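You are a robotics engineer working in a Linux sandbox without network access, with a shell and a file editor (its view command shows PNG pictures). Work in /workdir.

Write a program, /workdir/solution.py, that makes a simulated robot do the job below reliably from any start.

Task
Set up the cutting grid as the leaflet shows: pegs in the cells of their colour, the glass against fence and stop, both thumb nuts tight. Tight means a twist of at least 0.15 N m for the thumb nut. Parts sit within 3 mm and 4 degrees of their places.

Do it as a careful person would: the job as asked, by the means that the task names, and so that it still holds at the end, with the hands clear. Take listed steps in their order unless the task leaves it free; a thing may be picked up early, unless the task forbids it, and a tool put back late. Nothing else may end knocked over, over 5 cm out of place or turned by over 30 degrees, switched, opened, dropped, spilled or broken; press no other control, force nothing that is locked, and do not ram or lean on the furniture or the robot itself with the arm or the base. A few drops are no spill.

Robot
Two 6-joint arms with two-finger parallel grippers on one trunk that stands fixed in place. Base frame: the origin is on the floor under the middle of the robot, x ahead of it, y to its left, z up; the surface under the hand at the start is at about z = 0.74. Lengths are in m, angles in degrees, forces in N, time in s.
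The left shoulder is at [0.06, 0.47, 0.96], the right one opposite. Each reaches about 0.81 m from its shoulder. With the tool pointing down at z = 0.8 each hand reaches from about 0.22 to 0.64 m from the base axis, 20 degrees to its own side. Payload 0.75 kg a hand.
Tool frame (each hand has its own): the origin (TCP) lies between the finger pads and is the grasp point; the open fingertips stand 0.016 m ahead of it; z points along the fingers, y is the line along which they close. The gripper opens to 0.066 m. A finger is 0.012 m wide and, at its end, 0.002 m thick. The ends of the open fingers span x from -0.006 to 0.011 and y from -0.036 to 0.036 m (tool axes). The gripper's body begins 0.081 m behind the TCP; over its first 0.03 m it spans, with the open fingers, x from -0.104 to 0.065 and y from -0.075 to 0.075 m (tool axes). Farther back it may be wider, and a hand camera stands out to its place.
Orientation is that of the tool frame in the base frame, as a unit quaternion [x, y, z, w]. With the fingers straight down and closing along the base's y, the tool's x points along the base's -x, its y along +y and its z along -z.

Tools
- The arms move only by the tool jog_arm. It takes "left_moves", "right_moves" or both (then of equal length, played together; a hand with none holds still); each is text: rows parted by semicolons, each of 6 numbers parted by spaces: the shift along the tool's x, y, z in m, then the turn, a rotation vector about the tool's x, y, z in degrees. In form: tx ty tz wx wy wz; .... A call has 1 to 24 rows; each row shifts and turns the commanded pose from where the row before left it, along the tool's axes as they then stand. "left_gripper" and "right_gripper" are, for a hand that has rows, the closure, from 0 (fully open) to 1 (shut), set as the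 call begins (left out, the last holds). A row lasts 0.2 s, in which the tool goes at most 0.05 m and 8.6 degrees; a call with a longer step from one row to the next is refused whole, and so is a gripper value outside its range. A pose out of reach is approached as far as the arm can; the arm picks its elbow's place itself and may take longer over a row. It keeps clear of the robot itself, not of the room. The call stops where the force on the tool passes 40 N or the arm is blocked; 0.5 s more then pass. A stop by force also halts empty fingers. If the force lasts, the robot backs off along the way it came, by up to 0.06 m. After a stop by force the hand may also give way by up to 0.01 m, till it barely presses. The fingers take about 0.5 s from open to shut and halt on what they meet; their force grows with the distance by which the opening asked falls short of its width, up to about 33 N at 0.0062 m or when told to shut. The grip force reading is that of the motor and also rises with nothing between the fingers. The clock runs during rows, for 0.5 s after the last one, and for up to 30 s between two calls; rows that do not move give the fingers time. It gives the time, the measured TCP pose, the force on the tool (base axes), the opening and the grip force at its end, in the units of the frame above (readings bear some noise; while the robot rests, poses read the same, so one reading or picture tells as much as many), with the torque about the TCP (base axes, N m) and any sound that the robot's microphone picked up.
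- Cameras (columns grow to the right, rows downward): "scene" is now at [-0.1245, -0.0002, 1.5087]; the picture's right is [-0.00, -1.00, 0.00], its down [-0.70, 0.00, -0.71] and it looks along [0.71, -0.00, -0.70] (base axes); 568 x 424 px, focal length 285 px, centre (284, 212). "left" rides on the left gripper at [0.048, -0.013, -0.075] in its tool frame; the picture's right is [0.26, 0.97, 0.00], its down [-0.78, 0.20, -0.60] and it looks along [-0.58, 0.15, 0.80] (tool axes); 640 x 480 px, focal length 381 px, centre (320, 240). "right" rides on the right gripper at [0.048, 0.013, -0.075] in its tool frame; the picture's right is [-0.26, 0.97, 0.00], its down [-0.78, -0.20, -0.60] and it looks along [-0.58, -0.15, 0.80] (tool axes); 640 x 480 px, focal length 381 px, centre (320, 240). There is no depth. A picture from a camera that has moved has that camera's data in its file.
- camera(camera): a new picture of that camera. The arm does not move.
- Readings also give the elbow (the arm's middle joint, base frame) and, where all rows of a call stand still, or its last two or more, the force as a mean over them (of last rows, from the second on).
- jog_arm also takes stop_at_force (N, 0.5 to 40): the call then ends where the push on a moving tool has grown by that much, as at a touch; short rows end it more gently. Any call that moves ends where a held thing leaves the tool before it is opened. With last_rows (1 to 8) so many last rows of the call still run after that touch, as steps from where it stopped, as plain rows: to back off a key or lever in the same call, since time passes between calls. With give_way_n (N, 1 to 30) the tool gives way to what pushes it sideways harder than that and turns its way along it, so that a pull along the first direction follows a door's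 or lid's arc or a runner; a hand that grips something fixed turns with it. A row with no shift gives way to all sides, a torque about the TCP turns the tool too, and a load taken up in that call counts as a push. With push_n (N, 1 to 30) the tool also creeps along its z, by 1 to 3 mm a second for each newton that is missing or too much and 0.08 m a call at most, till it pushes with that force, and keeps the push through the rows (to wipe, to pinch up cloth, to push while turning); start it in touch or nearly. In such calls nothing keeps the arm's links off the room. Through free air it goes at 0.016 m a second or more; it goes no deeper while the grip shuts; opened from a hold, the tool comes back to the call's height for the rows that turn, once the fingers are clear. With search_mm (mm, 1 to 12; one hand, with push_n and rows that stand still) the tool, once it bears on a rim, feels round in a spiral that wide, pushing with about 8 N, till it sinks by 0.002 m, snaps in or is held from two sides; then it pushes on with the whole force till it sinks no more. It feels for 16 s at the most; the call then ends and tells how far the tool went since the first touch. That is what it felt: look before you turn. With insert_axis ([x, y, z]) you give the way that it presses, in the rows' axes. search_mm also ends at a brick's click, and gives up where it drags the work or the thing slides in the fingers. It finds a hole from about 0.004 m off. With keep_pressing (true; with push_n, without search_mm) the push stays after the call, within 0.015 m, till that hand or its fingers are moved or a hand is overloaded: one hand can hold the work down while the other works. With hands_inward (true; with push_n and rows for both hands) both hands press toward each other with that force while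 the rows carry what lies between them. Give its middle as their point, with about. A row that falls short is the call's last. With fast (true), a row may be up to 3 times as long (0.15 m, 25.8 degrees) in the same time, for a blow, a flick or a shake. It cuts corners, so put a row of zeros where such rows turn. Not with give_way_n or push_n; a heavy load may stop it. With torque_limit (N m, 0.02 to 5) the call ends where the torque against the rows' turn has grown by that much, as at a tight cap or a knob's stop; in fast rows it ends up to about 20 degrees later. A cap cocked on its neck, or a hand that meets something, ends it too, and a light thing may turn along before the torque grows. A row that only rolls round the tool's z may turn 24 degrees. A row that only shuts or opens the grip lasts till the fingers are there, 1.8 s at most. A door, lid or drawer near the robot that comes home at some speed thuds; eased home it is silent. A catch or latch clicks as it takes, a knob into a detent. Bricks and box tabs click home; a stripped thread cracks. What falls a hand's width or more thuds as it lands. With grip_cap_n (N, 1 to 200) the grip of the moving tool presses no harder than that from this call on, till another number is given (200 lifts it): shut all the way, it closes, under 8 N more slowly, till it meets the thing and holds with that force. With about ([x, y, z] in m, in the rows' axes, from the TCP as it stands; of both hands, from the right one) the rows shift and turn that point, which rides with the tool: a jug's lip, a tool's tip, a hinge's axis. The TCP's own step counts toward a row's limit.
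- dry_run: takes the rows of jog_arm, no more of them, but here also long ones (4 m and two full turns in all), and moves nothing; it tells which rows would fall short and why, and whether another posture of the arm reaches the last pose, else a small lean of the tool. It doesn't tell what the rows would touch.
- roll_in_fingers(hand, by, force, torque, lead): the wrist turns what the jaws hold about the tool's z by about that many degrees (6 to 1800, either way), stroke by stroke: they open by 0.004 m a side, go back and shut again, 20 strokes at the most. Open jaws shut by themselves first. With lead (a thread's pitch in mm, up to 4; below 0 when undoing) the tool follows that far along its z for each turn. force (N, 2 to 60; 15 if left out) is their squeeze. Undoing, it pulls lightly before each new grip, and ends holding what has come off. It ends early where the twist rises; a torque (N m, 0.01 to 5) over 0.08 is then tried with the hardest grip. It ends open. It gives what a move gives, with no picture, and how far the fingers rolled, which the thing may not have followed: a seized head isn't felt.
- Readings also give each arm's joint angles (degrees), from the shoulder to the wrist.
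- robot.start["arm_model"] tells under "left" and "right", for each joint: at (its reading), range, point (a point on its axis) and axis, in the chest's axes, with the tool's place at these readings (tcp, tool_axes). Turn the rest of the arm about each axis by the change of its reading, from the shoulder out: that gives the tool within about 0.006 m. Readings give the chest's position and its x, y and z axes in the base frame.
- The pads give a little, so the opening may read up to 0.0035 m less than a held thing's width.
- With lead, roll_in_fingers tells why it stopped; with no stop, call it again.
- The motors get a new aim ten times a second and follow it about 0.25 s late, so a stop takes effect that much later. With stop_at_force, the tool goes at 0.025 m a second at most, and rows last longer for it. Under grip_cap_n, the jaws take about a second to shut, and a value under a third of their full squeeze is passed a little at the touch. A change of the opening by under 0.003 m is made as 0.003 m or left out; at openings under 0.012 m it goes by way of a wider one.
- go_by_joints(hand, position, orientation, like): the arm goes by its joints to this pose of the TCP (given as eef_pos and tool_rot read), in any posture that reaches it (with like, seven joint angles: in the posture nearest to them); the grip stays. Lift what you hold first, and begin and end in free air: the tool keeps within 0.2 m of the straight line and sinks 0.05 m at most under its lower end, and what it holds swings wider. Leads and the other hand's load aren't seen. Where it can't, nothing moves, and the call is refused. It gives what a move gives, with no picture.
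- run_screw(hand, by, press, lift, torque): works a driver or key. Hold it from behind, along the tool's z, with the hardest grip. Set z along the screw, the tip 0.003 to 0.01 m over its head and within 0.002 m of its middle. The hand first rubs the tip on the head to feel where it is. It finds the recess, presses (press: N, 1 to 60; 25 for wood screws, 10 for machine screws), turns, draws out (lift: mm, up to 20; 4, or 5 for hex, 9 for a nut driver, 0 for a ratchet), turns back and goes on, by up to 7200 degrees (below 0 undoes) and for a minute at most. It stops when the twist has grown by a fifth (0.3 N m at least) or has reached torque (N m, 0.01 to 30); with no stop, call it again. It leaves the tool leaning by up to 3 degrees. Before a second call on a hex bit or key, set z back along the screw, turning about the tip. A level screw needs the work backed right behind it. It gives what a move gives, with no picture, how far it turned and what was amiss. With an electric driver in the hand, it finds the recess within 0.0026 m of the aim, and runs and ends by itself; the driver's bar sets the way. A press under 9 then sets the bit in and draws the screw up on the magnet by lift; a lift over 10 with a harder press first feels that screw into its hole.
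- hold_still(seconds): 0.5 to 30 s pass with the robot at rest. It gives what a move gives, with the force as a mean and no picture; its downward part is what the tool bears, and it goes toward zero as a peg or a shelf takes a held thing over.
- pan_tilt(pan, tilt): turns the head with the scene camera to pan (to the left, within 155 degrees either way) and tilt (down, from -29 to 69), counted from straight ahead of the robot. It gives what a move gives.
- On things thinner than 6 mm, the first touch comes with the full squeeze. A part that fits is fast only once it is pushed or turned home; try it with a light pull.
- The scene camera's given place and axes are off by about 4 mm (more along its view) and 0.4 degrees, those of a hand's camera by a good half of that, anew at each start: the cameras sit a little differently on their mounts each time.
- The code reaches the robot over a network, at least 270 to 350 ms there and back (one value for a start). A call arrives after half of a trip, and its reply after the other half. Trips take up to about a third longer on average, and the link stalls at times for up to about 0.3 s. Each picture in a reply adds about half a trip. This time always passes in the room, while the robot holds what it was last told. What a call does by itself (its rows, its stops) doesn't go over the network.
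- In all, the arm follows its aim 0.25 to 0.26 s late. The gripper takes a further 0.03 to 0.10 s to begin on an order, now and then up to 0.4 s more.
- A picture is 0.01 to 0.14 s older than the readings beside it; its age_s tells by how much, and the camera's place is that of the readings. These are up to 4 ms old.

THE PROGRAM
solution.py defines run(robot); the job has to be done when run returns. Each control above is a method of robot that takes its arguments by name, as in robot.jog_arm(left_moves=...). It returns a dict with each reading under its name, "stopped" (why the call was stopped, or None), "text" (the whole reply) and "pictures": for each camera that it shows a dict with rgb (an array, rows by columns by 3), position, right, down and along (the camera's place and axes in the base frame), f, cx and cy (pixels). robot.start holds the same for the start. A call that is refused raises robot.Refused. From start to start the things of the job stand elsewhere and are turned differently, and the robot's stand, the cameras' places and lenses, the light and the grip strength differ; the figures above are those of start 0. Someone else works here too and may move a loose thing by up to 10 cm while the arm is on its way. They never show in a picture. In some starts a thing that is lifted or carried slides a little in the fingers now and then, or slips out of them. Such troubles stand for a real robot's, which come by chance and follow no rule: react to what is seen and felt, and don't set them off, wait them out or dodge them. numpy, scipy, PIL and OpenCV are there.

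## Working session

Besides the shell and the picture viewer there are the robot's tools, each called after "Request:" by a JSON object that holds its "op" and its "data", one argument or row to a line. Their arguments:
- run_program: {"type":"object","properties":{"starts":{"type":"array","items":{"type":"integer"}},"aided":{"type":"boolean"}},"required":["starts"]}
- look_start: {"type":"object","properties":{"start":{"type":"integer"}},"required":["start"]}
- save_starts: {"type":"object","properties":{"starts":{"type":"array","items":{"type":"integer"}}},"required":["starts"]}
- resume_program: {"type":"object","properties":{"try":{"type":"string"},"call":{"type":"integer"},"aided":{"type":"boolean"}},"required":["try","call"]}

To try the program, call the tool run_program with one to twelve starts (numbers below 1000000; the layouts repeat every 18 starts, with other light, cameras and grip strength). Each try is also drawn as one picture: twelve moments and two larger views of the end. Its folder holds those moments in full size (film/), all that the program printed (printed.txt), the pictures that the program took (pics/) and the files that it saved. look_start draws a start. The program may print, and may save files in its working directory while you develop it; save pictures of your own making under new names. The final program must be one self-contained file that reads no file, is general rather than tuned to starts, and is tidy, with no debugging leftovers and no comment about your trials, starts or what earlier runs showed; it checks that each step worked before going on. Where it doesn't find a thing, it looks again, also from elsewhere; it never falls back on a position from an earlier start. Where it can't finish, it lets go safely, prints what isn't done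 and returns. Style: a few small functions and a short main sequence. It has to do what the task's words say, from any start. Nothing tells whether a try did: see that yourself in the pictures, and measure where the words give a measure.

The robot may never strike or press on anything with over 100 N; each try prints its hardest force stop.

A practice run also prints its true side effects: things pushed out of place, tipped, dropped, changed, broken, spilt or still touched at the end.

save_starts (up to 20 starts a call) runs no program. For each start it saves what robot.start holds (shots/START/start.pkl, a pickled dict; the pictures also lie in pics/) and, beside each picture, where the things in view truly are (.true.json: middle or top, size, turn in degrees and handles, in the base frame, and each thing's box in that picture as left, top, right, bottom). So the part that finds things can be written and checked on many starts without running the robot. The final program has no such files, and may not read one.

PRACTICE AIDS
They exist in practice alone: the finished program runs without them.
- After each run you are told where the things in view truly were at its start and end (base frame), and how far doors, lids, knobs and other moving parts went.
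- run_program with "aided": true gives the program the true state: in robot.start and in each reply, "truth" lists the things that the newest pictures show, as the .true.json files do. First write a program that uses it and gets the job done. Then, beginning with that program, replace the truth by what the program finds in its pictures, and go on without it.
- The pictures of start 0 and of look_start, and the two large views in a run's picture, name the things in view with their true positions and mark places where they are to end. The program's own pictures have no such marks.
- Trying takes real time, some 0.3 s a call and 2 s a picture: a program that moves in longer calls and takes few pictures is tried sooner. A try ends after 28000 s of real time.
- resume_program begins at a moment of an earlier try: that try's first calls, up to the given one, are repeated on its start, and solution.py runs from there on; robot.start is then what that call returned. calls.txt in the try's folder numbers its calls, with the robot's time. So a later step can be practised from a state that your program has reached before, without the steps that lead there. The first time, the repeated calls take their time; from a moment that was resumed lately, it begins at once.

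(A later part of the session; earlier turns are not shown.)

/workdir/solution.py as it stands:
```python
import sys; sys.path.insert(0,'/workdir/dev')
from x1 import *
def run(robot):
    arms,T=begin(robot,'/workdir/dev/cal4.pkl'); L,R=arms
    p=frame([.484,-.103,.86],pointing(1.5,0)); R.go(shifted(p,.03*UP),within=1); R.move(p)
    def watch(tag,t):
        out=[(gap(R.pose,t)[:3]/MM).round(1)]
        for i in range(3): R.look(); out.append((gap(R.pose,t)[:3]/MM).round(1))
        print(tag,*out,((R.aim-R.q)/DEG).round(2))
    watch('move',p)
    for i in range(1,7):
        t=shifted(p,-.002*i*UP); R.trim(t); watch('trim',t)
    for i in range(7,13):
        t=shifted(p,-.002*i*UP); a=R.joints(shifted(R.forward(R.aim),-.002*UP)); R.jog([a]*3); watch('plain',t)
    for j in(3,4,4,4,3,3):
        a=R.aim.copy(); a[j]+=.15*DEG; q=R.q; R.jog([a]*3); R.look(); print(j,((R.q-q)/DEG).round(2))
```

```bash
cd /workdir/dev && ls -la . src && cat build.sh && cat src/a_base.py src/b_arm.py
```

```text
.:
total 9164
drwxr-xr-x 4 agent agent    4096 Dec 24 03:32 .
drwxr-xr-x 7 agent agent    4096 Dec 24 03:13 ..
drwxr-xr-x 2 agent agent    4096 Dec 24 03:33 __pycache__
-rwxr-xr-x 1 agent agent     218 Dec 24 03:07 build.sh
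-rw-r--r-- 1 agent agent    1020 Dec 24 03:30 cal4.pkl
-rw-r--r-- 1 agent agent    1149 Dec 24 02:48 common.py
-rw-r--r-- 1 agent agent    1443 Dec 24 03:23 dbg.py
-rw-r--r-- 1 agent agent    1394 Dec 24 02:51 kin.py
-rw-r--r-- 1 agent agent    1547 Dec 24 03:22 lay.py
-rw-r--r-- 1 agent agent    1985 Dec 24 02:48 lib0.py
-rw-r--r-- 1 agent agent   28108 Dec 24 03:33 main.py
-rw-r--r-- 1 agent agent     914 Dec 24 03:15 plot.py
-rw-r--r-- 1 agent agent 1709672 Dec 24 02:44 sheet0.png
-rw-r--r-- 1 agent agent 1747187 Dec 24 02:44 sheet1.png
-rw-r--r-- 1 agent agent 1831029 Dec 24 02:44 sheet2.png
-rw-r--r-- 1 agent agent     557 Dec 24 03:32 show.py
drwxr-xr-x 2 agent agent    4096 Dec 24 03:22 src
-rw-r--r-- 1 agent agent    1492 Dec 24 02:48 t1.py
-rw-r--r-- 1 agent agent    2035 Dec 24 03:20 t10.py
-rw-r--r-- 1 agent agent    1235 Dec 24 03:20 t11.py
-rw-r--r-- 1 agent agent     839 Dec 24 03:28 t12.py
-rw-r--r-- 1 agent agent     580 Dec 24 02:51 t2.py
-rw-r--r-- 1 agent agent     900 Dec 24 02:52 t3.py
-rw-r--r-- 1 agent agent    2098 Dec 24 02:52 t4.py
-rw-r--r-- 1 agent agent     648 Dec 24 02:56 t5.py
-rw-r--r-- 1 agent agent     925 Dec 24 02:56 t6.py
-rw-r--r-- 1 agent agent    1107 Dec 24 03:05 t7.py
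-rw-r--r-- 1 agent agent    1945 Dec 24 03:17 t8.py
-rw-r--r-- 1 agent agent    1460 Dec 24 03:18 t9.py
-rw-r--r-- 1 agent agent 1770743 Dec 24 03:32 v.png
-rw-r--r-- 1 agent agent 2160465 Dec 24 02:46 v2.png
-rw-r--r-- 1 agent agent    4354 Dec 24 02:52 vis0.py
-rw-r--r-- 1 agent agent    5586 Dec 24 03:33 x1.py

src:
total 48
drwxr-xr-x 2 agent agent 4096 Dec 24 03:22 .
drwxr-xr-x 4 agent agent 4096 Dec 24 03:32 ..
-rw-r--r-- 1 agent agent 2307 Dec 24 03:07 a_base.py
-rw-r--r-- 1 agent agent 7760 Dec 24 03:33 b_arm.py
-rw-r--r-- 1 agent agent 5309 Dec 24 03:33 c_view.py
-rw-r--r-- 1 agent agent 4550 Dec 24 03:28 d_grid.py
-rw-r--r-- 1 agent agent 5642 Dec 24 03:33 e_parts.py
-rw-r--r-- 1 agent agent 2540 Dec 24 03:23 f_cal.py
#!/bin/bash
# builds dev/main.py (with #DEV lines); "final" also writes a clean /workdir/solution.py
cd /workdir/dev; cat src/*.py > main.py
if [ "$1" = final ]; then grep -v '#DEV$' main.py > /workdir/solution.py; fi
"""Set up the glass cutting grid as its leaflet shows.

Both arms first calibrate themselves on the grid's lattice. Each part is then found by
the scene camera, measured by a hand camera, measured again in the fingers and steered
onto its place. Poses are 4x4 matrices; lengths are in m and angles in radians.
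"""
import itertools

import cv2
import numpy as np
from scipy.ndimage import map_coordinates
from scipy.optimize import least_squares
from scipy.spatial.transform import Rotation

MM, DEG = 0.001, np.pi / 180
UP = np.array([0.0, 0.0, 1.0])
TABLE = 0.74


class Trouble(Exception):
    """A step did not work out; the scene has to be looked at again."""


# ---------------------------------------------------------------- geometry

def frame(position=(0, 0, 0), rotation=np.eye(3)):
    pose = np.eye(4)
    pose[:3, :3], pose[:3, 3] = rotation, position
    return pose


def spin(axis, angle):
    """Rotation matrix about axis 0, 1 or 2."""
    c, s, i, j = np.cos(angle), np.sin(angle), (axis + 1) % 3, (axis + 2) % 3
    matrix = np.eye(3)
    matrix[i, i], matrix[i, j], matrix[j, i], matrix[j, j] = c, -s, s, c
    return matrix


def flat(x, y, z, yaw=0.0):
    return frame((x, y, z), spin(2, yaw))


def nudge(step):
    """Pose from a shift and a rotation vector."""
    return frame(step[:3], cv2.Rodrigues(np.array(step[3:], float))[0])


def inverse(pose):
    return frame(-pose[:3, :3].T @ pose[:3, 3], pose[:3, :3].T)


def gap(a, b):
    """Shift and rotation vector that lead from pose b to pose a, in base axes."""
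    return np.r_[a[:3, 3] - b[:3, 3], Rotation.from_matrix(a[:3, :3] @ b[:3, :3].T).as_rotvec()]


def place(pose, points):
    return np.asarray(points) @ pose[:3, :3].T + pose[:3, 3]


def shifted(pose, shift):
    return frame(pose[:3, 3] + shift, pose[:3, :3])


def yaw_of(pose):
    return np.arctan2(pose[1, 0], pose[0, 0])


def wrap(angle, period=2 * np.pi):
    return (angle + period / 2) % period - period / 2


def norm(vector):
    return np.linalg.norm(vector, axis=-1)


def pointing(heading, pitch=0.0):
    """Tool orientation: camera facing the heading, fingers leaning that way by pitch."""
    return spin(2, heading) @ spin(1, np.pi - pitch)


def corners(low, high):
    return np.array(list(itertools.product(*zip(low, high))), float)


# ---------------------------------------------------------------- arms

TIP = 0.016                                              # fingertips ahead of the TCP
OPEN = 0.066
PLAY = np.array([[-0.12, -2.0, -0.6, -0.1, -0.12, -0.15],   # command minus joint angle at
                 [0.12, -0.1, 0.0, 0.1, 0.12, 0.15]]) * DEG   # which a joint moves down / up
SLACK = np.array([0.03, 0.04, 0.05, 0.1, 0.1, 0.15]) * DEG   # errors not worth a correction


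class Arm:
    """One arm: kinematics, calibration and moves that make up for joint friction."""

    def __init__(self, robot, side):
        self.robot, self.side = robot, side
        self.sign = 1 if side == "left" else -1
        model = robot.start["arm_model"][side]
        points = np.array(model["point"] + [model["tcp"]])[[1, 3, 5, 7]]
        self.shoulder = points[0] + robot.start["chest position"]
        self.links = norm(np.diff(points, axis=0))
        self.offsets, self.mount = np.zeros(6), np.eye(4)
        picture = robot.start["pictures"][side]
        self.read(robot.start)
        self.lens = inverse(self.forward(self.q)) @ camera_pose(picture)
        self.white = white_level(picture)
        self.aim, self.play = self.q.copy(), PLAY.copy()

    def forward(self, q):
        upper = spin(2, q[0]) @ spin(1, q[1])
        fore = upper @ spin(1, q[2])
        hand = fore @ spin(2, q[3]) @ spin(1, q[4]) @ spin(2, q[5])
        return frame(self.shoulder + self.links @ [upper[:, 2], fore[:, 2], hand[:, 2]], hand)

    def joints(self, pose):
        upper, fore, hand = self.links
        x, y, z = wrist = pose[:3, 3] - hand * pose[:3, 2] - self.shoulder
        elbow = np.arccos(np.clip((wrist @ wrist - upper**2 - fore**2) / (2 * upper * fore), -1, 1))
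        lift = np.arctan2(np.hypot(x, y), z) - np.arctan2(fore * np.sin(elbow), upper + fore * np.cos(elbow))
        waist = np.arctan2(y, x)
        r = (spin(2, waist) @ spin(1, lift + elbow)).T @ pose[:3, :3]
        return np.array([waist, lift, elbow, np.arctan2(r[1, 2], r[0, 2]),
                         np.arccos(np.clip(r[2, 2], -1, 1)), np.arctan2(r[2, 1], -r[2, 0])])

    def ease(self, pose):
        """Angle by which the tightest joint stays inside its useful range."""
        q = self.joints(pose)
        return min(q[2] - 22 * DEG, 140 * DEG - q[2], 75 * DEG - abs(q[3]),
                   q[4] - 22 * DEG, 115 * DEG - q[4], 160 * DEG - abs(q[5]))

    def bearing(self, point):
        return np.arctan2(point[1] - self.shoulder[1], point[0] - self.shoulder[0])

    @property
    def pose(self):
        return self.forward(self.q + self.offsets)

    def read(self, reply):
        rotation = Rotation.from_quat(reply[self.side + "_tool_rot"]).as_matrix()
        self.q = self.joints(frame(reply[self.side + "_eef_pos"], rotation))
        self.force = np.array(reply[self.side + "_wrist_force"])
        self.width = reply[self.side + "_width"]

    def jog(self, path, **options):
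        """Command these joint vectors, one row each. False if the arm was stopped."""
        poses = [self.forward(q) for q in [self.aim, *path]]
        steps = [gap(inverse(a) @ b, np.eye(4)) for a, b in zip(poses, poses[1:])]
        rows = [" ".join(f"{v:.6f}" for v in (*s[:3], *s[3:] / DEG)) for s in steps]
        for first in range(0, len(rows), 24):
            reply = self.robot.jog_arm(**{self.side + "_moves": ";".join(rows[first:first + 24])}, **options)
            self.read(reply)
            print(self.side, len(rows), 'aim', (np.array(path[-1]) / DEG).round(2), 'lag', ((path[-1] - self.q) / DEG).round(2), (self.pose[:3, 3] / MM).round(1), self.force, self.width, options, reply['stopped'], reply['text'][reply['text'].index('head pan'):].split('\n')[1:], file=open('jog.txt', 'a'))  #DEV
            if reply["stopped"] or "out of reach" in reply["text"]:
                self.aim = self.q.copy()
                return False
        self.aim = np.array(path[-1])
        return True

    def line(self, aim, step):
        """Joint vectors that take the TCP straight to the aim, within the arm's reach."""
        begin, end = self.forward(self.aim)[:3, 3], self.forward(aim)[:3, 3]
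        turn = np.abs(aim - self.aim)
        angle = min(turn.sum(), turn[[0, 3, 5]].sum() + abs((aim - self.aim)[[1, 2, 4]].sum()) + turn[4])
        count = int(max(norm(end - begin) / step, angle / (7.5 * DEG))) + 1
        path = []
        for share in np.arange(1, count) / count:
            pose = self.forward(self.aim + share * (aim - self.aim))
            pose[:3, 3] = begin + share * (end - begin)
            wrist = pose[:3, 3] - self.links[2] * pose[:3, 2] - self.shoulder
            excess = max(norm(wrist) - 0.99 * self.links[:2].sum(), 0)
            path.append(self.joints(shifted(pose, -excess * wrist * [1, 1, 0] / norm(wrist[:2]))))
        return path + [aim]

    def move(self, pose, step=0.035, **options):
        """One straight move, each joint commanded as far ahead as its friction needs."""
        before, goal = self.q, self.joints(pose) - self.offsets
        way, lag = goal - before, self.aim - before
        low, high = self.play + np.outer([0.12, -0.12], self.play[1] - self.play[0])
        lead = np.where(way > 0, np.maximum(high, lag), np.minimum(low, lag))
        lead = np.where(np.abs(way) > 1.5 * DEG, np.where(way > 0, self.play[1], self.play[0]), lead)
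        aim = np.where(np.abs(way) > SLACK, goal + lead, self.aim)
        if not self.jog(self.line(aim, step) + [aim] * 2, **options):
            return False
        for j in (1, 2):
            if abs(way[j]) > 1.5 * DEG and abs(self.q[j] - goal[j]) < 1.2 * DEG:
                self.play[int(way[j] > 0), j] += 0.7 * (goal[j] - self.q[j])
        return True

    def trim(self, pose, **options):
        """A small step down or aside that spares the sticky waist and elbow: the wrist makes up."""
        miss = gap(pose, self.pose)[[0, 1, 2, 5]]
        slopes = np.array([gap(self.forward(self.q + 1e-4 * row), self.forward(self.q))[[0, 1, 2, 5]]
                           for row in np.eye(6)]).T / 1e-4
        step = np.zeros(6)
        step[[1, 3, 4, 5]] = np.linalg.solve(slopes[:, [1, 3, 4, 5]], miss)
        if step[1] < 0:
            step[1], step[3:] = 0, np.linalg.solve(slopes[[0, 1, 3], 3:], miss[[0, 1, 3]])
        aim = self.aim + step
        return self.jog(self.line(aim, 0.003) + [aim] * 2, **options)

    def reset(self, pose):
        """Go to a pose by an absolute order, so that the command is known exactly again."""
        self.aim = self.joints(pose) - self.offsets
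        order = self.forward(self.aim)
        self.read(self.robot.go_by_joints(hand=self.side, position=order[:3, 3].tolist(),
                                          orientation=Rotation.from_matrix(order[:3, :3]).as_quat().tolist()))

    def go(self, pose, within=0.004, tries=6, **options):
        """Move through free air and correct until the TCP is that close."""
        for _ in range(tries):
            if not self.move(pose, **options):
                raise Trouble(f"the {self.side} arm was stopped on its way")
            miss = gap(pose, self.pose)
            if norm(miss[:3]) < within and norm(miss[3:]) < max(within * 6, 0.3 * DEG):
                break

    def grip(self, width, rows=4, **options):
        closure = float(np.clip(1 - width / OPEN, 0, 1))
        self.jog([self.aim] * rows, **{self.side + "_gripper": closure}, **options)

    def look(self):
        picture = self.robot.camera(camera=self.side)["pictures"][self.side]
        q = self.joints(camera_pose(picture) @ inverse(self.lens))
        self.q, tool = q, self.forward(q + self.offsets)
        return View(picture, tool @ self.lens @ self.mount, self.white, tool, self.width)
```

```bash
cd /workdir/dev && cat src/c_view.py src/d_grid.py src/e_parts.py src/f_cal.py
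```

```text
# ---------------------------------------------------------------- pictures

PALETTE = {"table": (-0.27, -0.18), "grey": (0, 0), "wood": (0.28, -0.36), "red": (0.9, -0.09),
           "yellow": (0.15, -0.9), "blue": (-0.37, 0.54), "teal": (-1.0, 0)}   # log R/G and log B/G
FINGER = np.r_[corners((-6, 0, 16), (11, 6, 16)), corners((-15, 0, -70), (25, 36, -36))] * MM


def camera_pose(picture):
    axes = np.c_[picture["right"], picture["down"], picture["along"]]
    return frame(picture["position"], Rotation.from_matrix(axes).as_matrix())


def white_level(picture):
    """Log colour that a grey as bright as the green table has in this camera."""
    level = np.log(cv2.GaussianBlur(np.float32(picture["rgb"]), (0, 0), 1) + 8).reshape(-1, 3)
    green = (level[:, 1] - level[:, [0, 2]].max(1) > 0.08) & (level[:, 1] > 4)
    return np.median(level[green], 0) - np.insert(PALETTE["table"], 1, 0)


class View:
    """A picture with the pose of its camera and a mask of what the fingers hide."""

    def __init__(self, picture, camera, white, tool=None, width=0):
        self.rgb = cv2.GaussianBlur(np.float32(picture["rgb"]), (0, 0), 0.7 if tool is not None else 0.4)
        self.focal, self.centre = picture["f"], np.array([picture["cx"], picture["cy"]]) - 0.5
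        self.camera, self.tool = camera, tool
        level = np.float32(np.log(self.rgb + 8) - white)
        self.light, tint = level.mean(2), level[..., ::2] - level[..., 1:2]
        self.unlike = {name: norm(tint - np.float32(value)) for name, value in PALETTE.items()}
        self.hidden = np.zeros(self.light.shape, np.uint8)
        if tool is not None:
            fingers = [place(tool, (FINGER + [0, width / 2, 0]) * [1, side, 1]) for side in (1, -1)]
            near = cv2.dilate(self.cover(fingers), np.ones((25, 25)))
            dull = self.like("grey") + self.like("table") + self.like("wood") > 0.5
            dark = cv2.morphologyEx(np.uint8(dull & (self.light < -0.4)), cv2.MORPH_CLOSE, np.ones((3, 3)))
            self.hidden = cv2.dilate(cv2.morphologyEx(dark, cv2.MORPH_OPEN, np.ones((7, 7))) & near, np.ones((7, 7)))

    def like(self, colour):
        """Map from 0 to 1 of how surely each pixel has this colour."""
        if colour in ("black", "steel"):
            return self.like("grey") * np.clip(0.5 + (self.light + 0.25) * (5 if colour == "steel" else -5), 0, 1)
        rival = np.min([far for name, far in self.unlike.items() if name != colour], 0)
        return np.clip(0.5 + 4 * (rival - self.unlike[colour]), 0, 1)

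    def pixels(self, points):
        local = place(inverse(self.camera), points)
        return self.focal * local[..., :2] / np.maximum(local[..., 2:], 0.002) + self.centre

    def ground(self, uv, height):
        """Points at this height that these pixels show."""
        rays = np.c_[(uv - self.centre) / self.focal, np.ones(len(uv))] @ self.camera[:3, :3].T
        return self.camera[:3, 3] + rays * (height - self.camera[2, 3]) / np.minimum(rays[:, 2:], -1e-3)

    def cover(self, solids):
        """Mask of the pixels that these convex solids cover."""
        mask = np.zeros(self.light.shape, np.uint8)
        for points in solids:
            cv2.fillConvexPoly(mask, cv2.convexHull(np.int32(self.pixels(points) * 16)), 1, shift=4)
        return mask

    def sample(self, image, points):
        return pick(image, self.pixels(points))

    def clear(self, uv):
        inside = (uv > 3).all(-1) & (uv < np.array(self.hidden.shape[::-1]) - 4).all(-1)
        return inside & (pick(self.hidden, uv, 0) == 0)

    def sees(self, points):
        return self.clear(self.pixels(points))

    def rates(self, pose, points, directions):
        """Picture normals of edges of a model, and their pixel shift per nudge of its pose."""
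        local = place(inverse(self.camera) @ pose, points)
        rotation = (inverse(self.camera) @ pose)[:3, :3]
        plane = np.cross(local, directions @ rotation.T)
        plane /= np.maximum(norm(plane[:, :2]), 1e-9)[:, None]
        pull = self.focal / local[:, 2:] * plane @ rotation
        return plane[:, :2], np.c_[pull, np.cross(points, pull)]


def pick(image, uv, order=1):
    if image.ndim == 3:
        return np.stack([pick(image[..., k], uv, order) for k in range(image.shape[2])], -1)
    return map_coordinates(image, [uv[..., 1], uv[..., 0]], order=order, mode="nearest")


def peak(response, offsets):
    """Place and height of the maximum in each row, between the samples."""
    k = np.clip(response.argmax(1), 1, len(offsets) - 2)
    left, top, right = (response[np.arange(len(k)), k + d] for d in (-1, 0, 1))
    between = np.clip((left - right) / np.minimum(2 * (left - 2 * top + right), -1e-9), -1, 1)
    return offsets[k] + between * (offsets[1] - offsets[0]), top * (top >= np.maximum(left, right))


def robust_step(rates, shifts, weights, scale, stiffness, home):
    """Nudge that explains most of the pixel shifts, held by springs toward the nudge home."""
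    step = np.zeros(6)
    for width in (1, 1, 0.6, 0.4, 0.4):
        w = weights / (1 + ((shifts - rates @ step) / np.maximum(scale * width, 0.5))**2)**2
        step = np.linalg.solve(rates.T @ (rates * w[:, None]) + np.diag(stiffness),
                               rates.T @ (w * shifts) + stiffness * home)
    return step


# ---------------------------------------------------------------- the grid

PITCH, WALL, COLUMNS, ROWS = 0.018, 0.002, 16, 12
DECK = TABLE + 0.016                                     # the grid's frame lies on its top
GRID_HALF = np.array([COLUMNS, ROWS]) * PITCH / 2 + WALL / 2
MARKED = {"red": [(1, 3), (5, 3)], "yellow": [(1, 5), (1, 6)], "blue": [(7, 1), (8, 1), (7, 10), (8, 10)]}


def cell(i, j):
    return np.stack(np.broadcast_arrays((i - (COLUMNS - 1) / 2) * PITCH, (j - (ROWS - 1) / 2) * PITCH, 0.0), -1)


def wall_points():
    """Points on the middle of the walls' tops, with the direction of their wall."""
    rows = [(*cell(i + a, j + b), *direction)
            for along in (-0.22, 0, 0.22)
            for a, b, direction in ((-0.5, along, (0, 1, 0)), (along, -0.5, (1, 0, 0)))
            for i in range(COLUMNS + direction[1]) for j in range(ROWS + direction[0])]
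    return np.array(rows)[:, :3], np.array(rows)[:, 3:]


WALLS, WALL_WAYS = wall_points()


def snap_to_walls(view, pose, chosen, reach, guess, stiffness):
    """One fitting step of the chosen wall points to bright bands in the picture."""
    points, ways = WALLS[chosen], WALL_WAYS[chosen]
    across = np.cross(ways, UP)
    rates = view.rates(pose, points, ways)[1]
    scale = np.sum(rates[:, :3] * across, 1)
    offsets, blur = np.linspace(-reach, reach, 25), np.maximum(0.4 * MM, 1 / np.abs(scale))[:, None]

    def level(shift):
        return view.sample(view.light, place(pose, points[:, None] + across[:, None] * (offsets + shift)[..., None]))

    rise, fall = (np.maximum(level(s * (WALL / 2 - blur)) - level(s * (WALL / 2 + blur)), 0) for s in (-1, 1))
    shifts, strength = peak(np.sqrt(rise * fall), offsets)
    step = robust_step(rates, shifts * scale, strength > 0.12, np.abs(scale) * reach / 2,
                       stiffness, gap(inverse(pose) @ guess, np.eye(4)))
    return pose @ nudge(step), (strength > 0.12) & (np.abs(shifts * scale - rates @ step) < 0.8)


def match_cells(view, pose, clear):
    """Shift the lattice by whole cells so that its outline and colours fit; also the misfit."""
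    margin = 3
    i, j = np.mgrid[-margin:COLUMNS + margin, -margin:ROWS + margin]
    points = place(pose, cell(i, j))
    seen = clear(points)
    found = {colour: view.sample(view.like(colour), points) > 0.4 for colour in (*MARKED, "table")}

    def misfit(shift, doubt):
        a, b = i - shift[0], j - shift[1]
        within = (a >= 0) & (a < COLUMNS) & (b >= 0) & (b < ROWS)
        wrong = sum(4 * ((a == m) & (b == n) & ~found[colour]) for colour in MARKED for m, n in MARKED[colour])
        return np.sum(seen * (wrong + np.where(found["table"], within, doubt * ~within))) + doubt * norm(shift)

    shift = min(itertools.product(range(-margin, margin + 1), repeat=2), key=lambda s: misfit(s, 0.3))
    return pose @ flat(shift[0] * PITCH, shift[1] * PITCH, 0), misfit(shift, 0)


def fit_grid(view, guess, solids=(), near=False):
    """The grid's pose from the lattice that these solids leave in sight; None if it doesn't fit."""
    covered = cv2.dilate(view.cover(solids), np.ones((9, 9)))

    def clear(points):
        return view.sees(points) & (pick(covered, view.pixels(points), 0) == 0)

    seen = clear(place(guess, WALLS))
    if seen.sum() < 40:
        return None
    uv = view.pixels(place(guess, WALLS[seen]))
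    seed = WALLS[seen][norm(uv - np.median(uv, 0)).argmin()]
    distance = norm(WALLS - seed)
    patch = WALLS[seen & (distance < 0.05)]
    span = np.arange(-9, 9, 1.5) * MM
    tried = [guess @ flat(*seed + [x, y, 0], turn * DEG) @ frame(-seed)
             for x in span for y in span for turn in ((-2, 0, 2) if near else (-6, -3, 0, 3, 6))]
    pose = tried[view.sample(view.light, np.array([place(t, patch) for t in tried])).mean(1).argmax()]
    springs = np.array([1e4, 1e4, 1e6, 4e4, 4e4, 4e3] if near else [1e4] * 3 + [4e3] * 3)
    for radius, reach in ((45, 4), (60, 4), (80, 4), (110, 4), (150, 4), (400, 3), (400, 2)):
        chosen = clear(place(pose, WALLS)) & (distance < radius * MM)
        pose, good = snap_to_walls(view, pose, chosen, reach * MM, guess, springs)
    pose, misfit = match_cells(view, pose, clear)
    for reach in (2, 1.2, 1):
        pose, good = snap_to_walls(view, pose, clear(place(pose, WALLS)), reach * MM, pose, springs / 100)
    print('   grid fit', good.sum(), len(good), 'misfit', round(misfit, 1), (gap(pose, guess) / ([MM] * 3 + [DEG] * 3)).round(1))  #DEV
    return pose if good.sum() > 30 and good.mean() > 0.6 and misfit < 7 else None


# ---------------------------------------------------------------- the parts

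def box(length, width, low, high, x=0):
    return np.array([(1, 1), (-1, 1), (-1, -1), (1, -1)]) * [length / 2, width / 2] + [x, 0], low, high


def disc(diameter, low, high, x=0):
    angles = (np.arange(12) + 0.5) * 30 * DEG
    return np.c_[np.cos(angles), np.sin(angles)] * diameter / 2 + [x, 0], low, high


class Shape:
    """Upright prisms in mm, the origin under their middle: their edges, and what else they hide."""

    def __init__(self, colour, prisms, holes=(), extras=()):
        self.colour = colour
        self.solids = [np.array([(*p, z) for p in ring for z in (low, high)]) * MM
                       for ring, low, high in (*prisms, *extras)]
        self.size = np.ptp(np.concatenate(self.solids), axis=0)
        rows = []
        for k, (ring, low, high) in enumerate([*prisms, *((ring[::-1], low, high) for ring, low, high in holes)]):
            ring = np.c_[ring, np.zeros(len(ring))]
            sides = np.cross(np.roll(ring, -1, 0) - ring, UP)
            sides /= norm(sides)[:, None]
            for a, b, side, before in zip(ring, np.roll(ring, -1, 0), sides, np.roll(sides, 1, 0)):
                for p, q, other in ((a + high * UP, b + high * UP, UP), (a + low * UP, b + low * UP, -UP),
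                                    (a + low * UP, a + high * UP, before)):
                    count = int(norm(q - p) / 1.5 + 0.5)
                    rows += [(*(p + (q - p) * (n + 0.5) / count) * MM, *side, *other, k == 0, k >= len(prisms))
                             for n in range(count)]
        rows = np.array(rows)
        self.points, self.faces = rows[:, :3], rows[:, 3:9].reshape(-1, 2, 3)
        self.main, self.hole = rows[:, 9] > 0, rows[:, 10] > 0

    def edges(self, view, pose):
        """Edge points in sight, picture normals pointing off the part, rates, and which are rims."""
        sight = place(inverse(pose), view.camera[:3, 3]) - self.points
        facing = np.einsum("nkd,nd->nk", self.faces, sight) / norm(sight)[:, None]
        shown = (facing > GRAZING).sum(1)
        normals, rates = view.rates(pose, self.points, np.cross(self.faces[:, 0], self.faces[:, 1]))
        other = self.faces[np.arange(len(facing)), facing.argmin(1)]
        outward = np.sign(np.sum(rates[:, :3] * other, 1))[:, None]
        beyond = view.pixels(place(pose, self.points)) + 2.5 * normals * outward
        covered = pick(view.cover([place(pose, solid) for solid in self.solids]), beyond, 0) > 0
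        rim = (shown == 1) & (self.hole | ~covered)
        keep = (rim | self.main & (shown > 0) & (facing.min(1) > 0)) & (sight @ pose[:3, :3].T @ view.camera[:3, 2] < -0.02)
        return self.points[keep], (normals * outward)[keep], (rates * outward)[keep], rim[keep]


GRAZING = 0.2                                            # faces seen flatter than this mirror the room
PEG = 15.2
SHAPES = {
    "stop": Shape("yellow", [box(40, 18, 10, 26), box(PEG, PEG, 1, 10, -9), box(PEG, PEG, 1, 10, 9)]),
    "fence": Shape("red", [box(100, 18, 10, 24), box(PEG, PEG, 1, 10, -36), box(PEG, PEG, 1, 10, 36)]),
    "foot": Shape("blue", [box(40, 22, 10, 22), box(PEG, PEG, 1, 10, -9), box(PEG, PEG, 1, 10, 9)], extras=[disc(6, 22, 35)]),
    "glass": Shape("teal", [box(170, 50, 0, 3)]),
    "bar": Shape("steel", [box(194, 24, 13.9, 14)], holes=[disc(7, 13.9, 14, -81), disc(7, 13.9, 14, 81)]),
    "nut": Shape("black", [disc(28, 4, 16)], holes=[disc(6.5, 15.9, 16)]),
}


def search(view, shape, poses, shifts, margin=2 * MM):
    """Of these poses, each with these shifts, the one whose rim best parts colour from ground."""
    like = view.like(shape.colour)
    best, found = -1, poses[0]
    for pose in poses:
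        points, normals, rates, rim = shape.edges(view, pose)
        chosen = np.flatnonzero(rim)[::max(rim.sum() // 60, 1)]
        uv = view.pixels(place(pose, points[chosen]) + shifts[:, None])
        across = normals[chosen] * np.maximum(margin * norm(rates[chosen, :3]), 1)[:, None]
        seen = view.clear(uv)
        contrast = pick(like, uv - across) - pick(like, uv + across)
        scores = np.sum(contrast * seen, 1) / np.maximum(seen.sum(1), 0.5 * len(chosen) + 1)
        if scores.max() > best:
            best, found = scores.max(), shifted(pose, shifts[scores.argmax()])
    return found, best


def refine(view, shape, guess, slack, pose=None):
    """Fit the edges, each freedom held within about its slack; also the share that fits."""
    pose, like = guess if pose is None else pose, view.like(shape.colour)
    for reach in (10, 10, 7, 5, 3, 3, 2, 2):
        points, normals, rates, rim = shape.edges(view, pose)
        offsets = np.arange(-reach, reach + 0.1, 0.5)
        uv = view.pixels(place(pose, points))[:, None] + normals[:, None] * offsets[:, None]
        ahead = normals[:, None]
        inner, outer = pick(view.rgb, uv - ahead), pick(view.rgb, uv + ahead)
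        strength = (norm(inner - outer) / (norm(inner + outer) + 60) * pick(like, uv - 3 * ahead)
                    * (1 - 0.8 * rim[:, None] * pick(like, uv + 3 * ahead)) * view.clear(uv))
        shifts, strength = peak(strength, offsets)
        step = robust_step(rates, shifts, strength > 0.012, reach / 1.5, 4 / np.square(slack),
                           gap(inverse(pose) @ guess, np.eye(4)))
        pose = pose @ nudge(step)
    fits = (strength > 0.012) & (np.abs(shifts - rates @ step) < 1.2)
    seen = view.clear(uv[:, len(offsets) // 2]) 
    view.debug = (uv[:, len(offsets) // 2], normals, shifts, fits, seen, points)  #DEV
    return pose, np.sum(fits & seen) / max(seen.sum(), 25)


# ---------------------------------------------------------------- calibration

def solve_calibration(arms, shots, grid):
    """Joint offsets, camera mounts and grid pose that explain the shots; also the worst miss."""
    spread = np.r_[np.tile(np.r_[[3 * DEG] * 6, 2 * MM, 2 * MM, 4 * MM, [0.3 * DEG] * 3], 2), 0.02, 0.02, 0.1]

    def misses(x):
        values = x * spread
        for arm, own in zip(arms, values[:24].reshape(2, 12)):
            arm.offsets, arm.mount = own[:6], nudge(own[6:])
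        pose = grid @ flat(*values[24:26], 0, values[26])
        errors = [gap(pose @ seen @ inverse(arm.lens @ arm.mount), arm.forward(q + arm.offsets))
                  for arm, q, seen in shots]
        return np.array(errors) / ([0.5 * MM] * 3 + [0.1 * DEG] * 3), pose

    best = least_squares(lambda x: np.r_[misses(x)[0].ravel(), x], np.zeros(27), method="lm").x
    errors, pose = misses(best)
    return pose, np.abs(errors).max()


def viewpoint(arm, target, turn, pitch, height):
    """A reachable tool pose at that height whose camera looks at the target, or near it."""
    rotation = pointing(arm.bearing(target) + turn, pitch)
    lens = frame(rotation=rotation) @ arm.lens
    depth = (target[2] - height - lens[2, 3]) / lens[2, 2]
    pose = frame(target - depth * lens[:3, 2] - lens[:3, 3], rotation)
    back = (arm.shoulder - pose[:3, 3]) * [1, 1, 0]
    for _ in range(30):
        if arm.joints(pose)[2] > 35 * DEG:
            break
        pose = shifted(pose, 0.01 * back / norm(back))
    return pose


def park_pose(arm):
    return frame((0.27, arm.sign * 0.56, 1.0), pointing(0))


def calibrate(arms, grid):
    """Look at the grid from many postures with each arm."""
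    shots = []
    for arm in arms:
        for turn, pitch, height in ((0, 0, 0.95), (-35, -15, 0.93), (-70, 0, 0.88), (-30, 20, 0.86), (0, 0, 0.85),
                                    (0, 25, 0.86), (35, 15, 0.86), (70, -5, 0.88), (20, -20, 0.88)):
            arm.go(viewpoint(arm, grid[:3, 3], arm.sign * turn * DEG, pitch * DEG, height), within=1)
            view = arm.look()
            pose = fit_grid(view, grid)
            if pose is not None:
                shots.append((arm, arm.q, inverse(pose) @ view.camera))
                grid, worst = solve_calibration(arms, shots, grid)
                print('  cal', arm.side, round(worst, 1), (arm.offsets / DEG).round(2), (arm.mount[:3, 3] / MM).round(1), grid[:2, 3].round(4), round(yaw_of(grid) / DEG, 2))  #DEV
        arm.go(park_pose(arm), within=1)
    return grid
```

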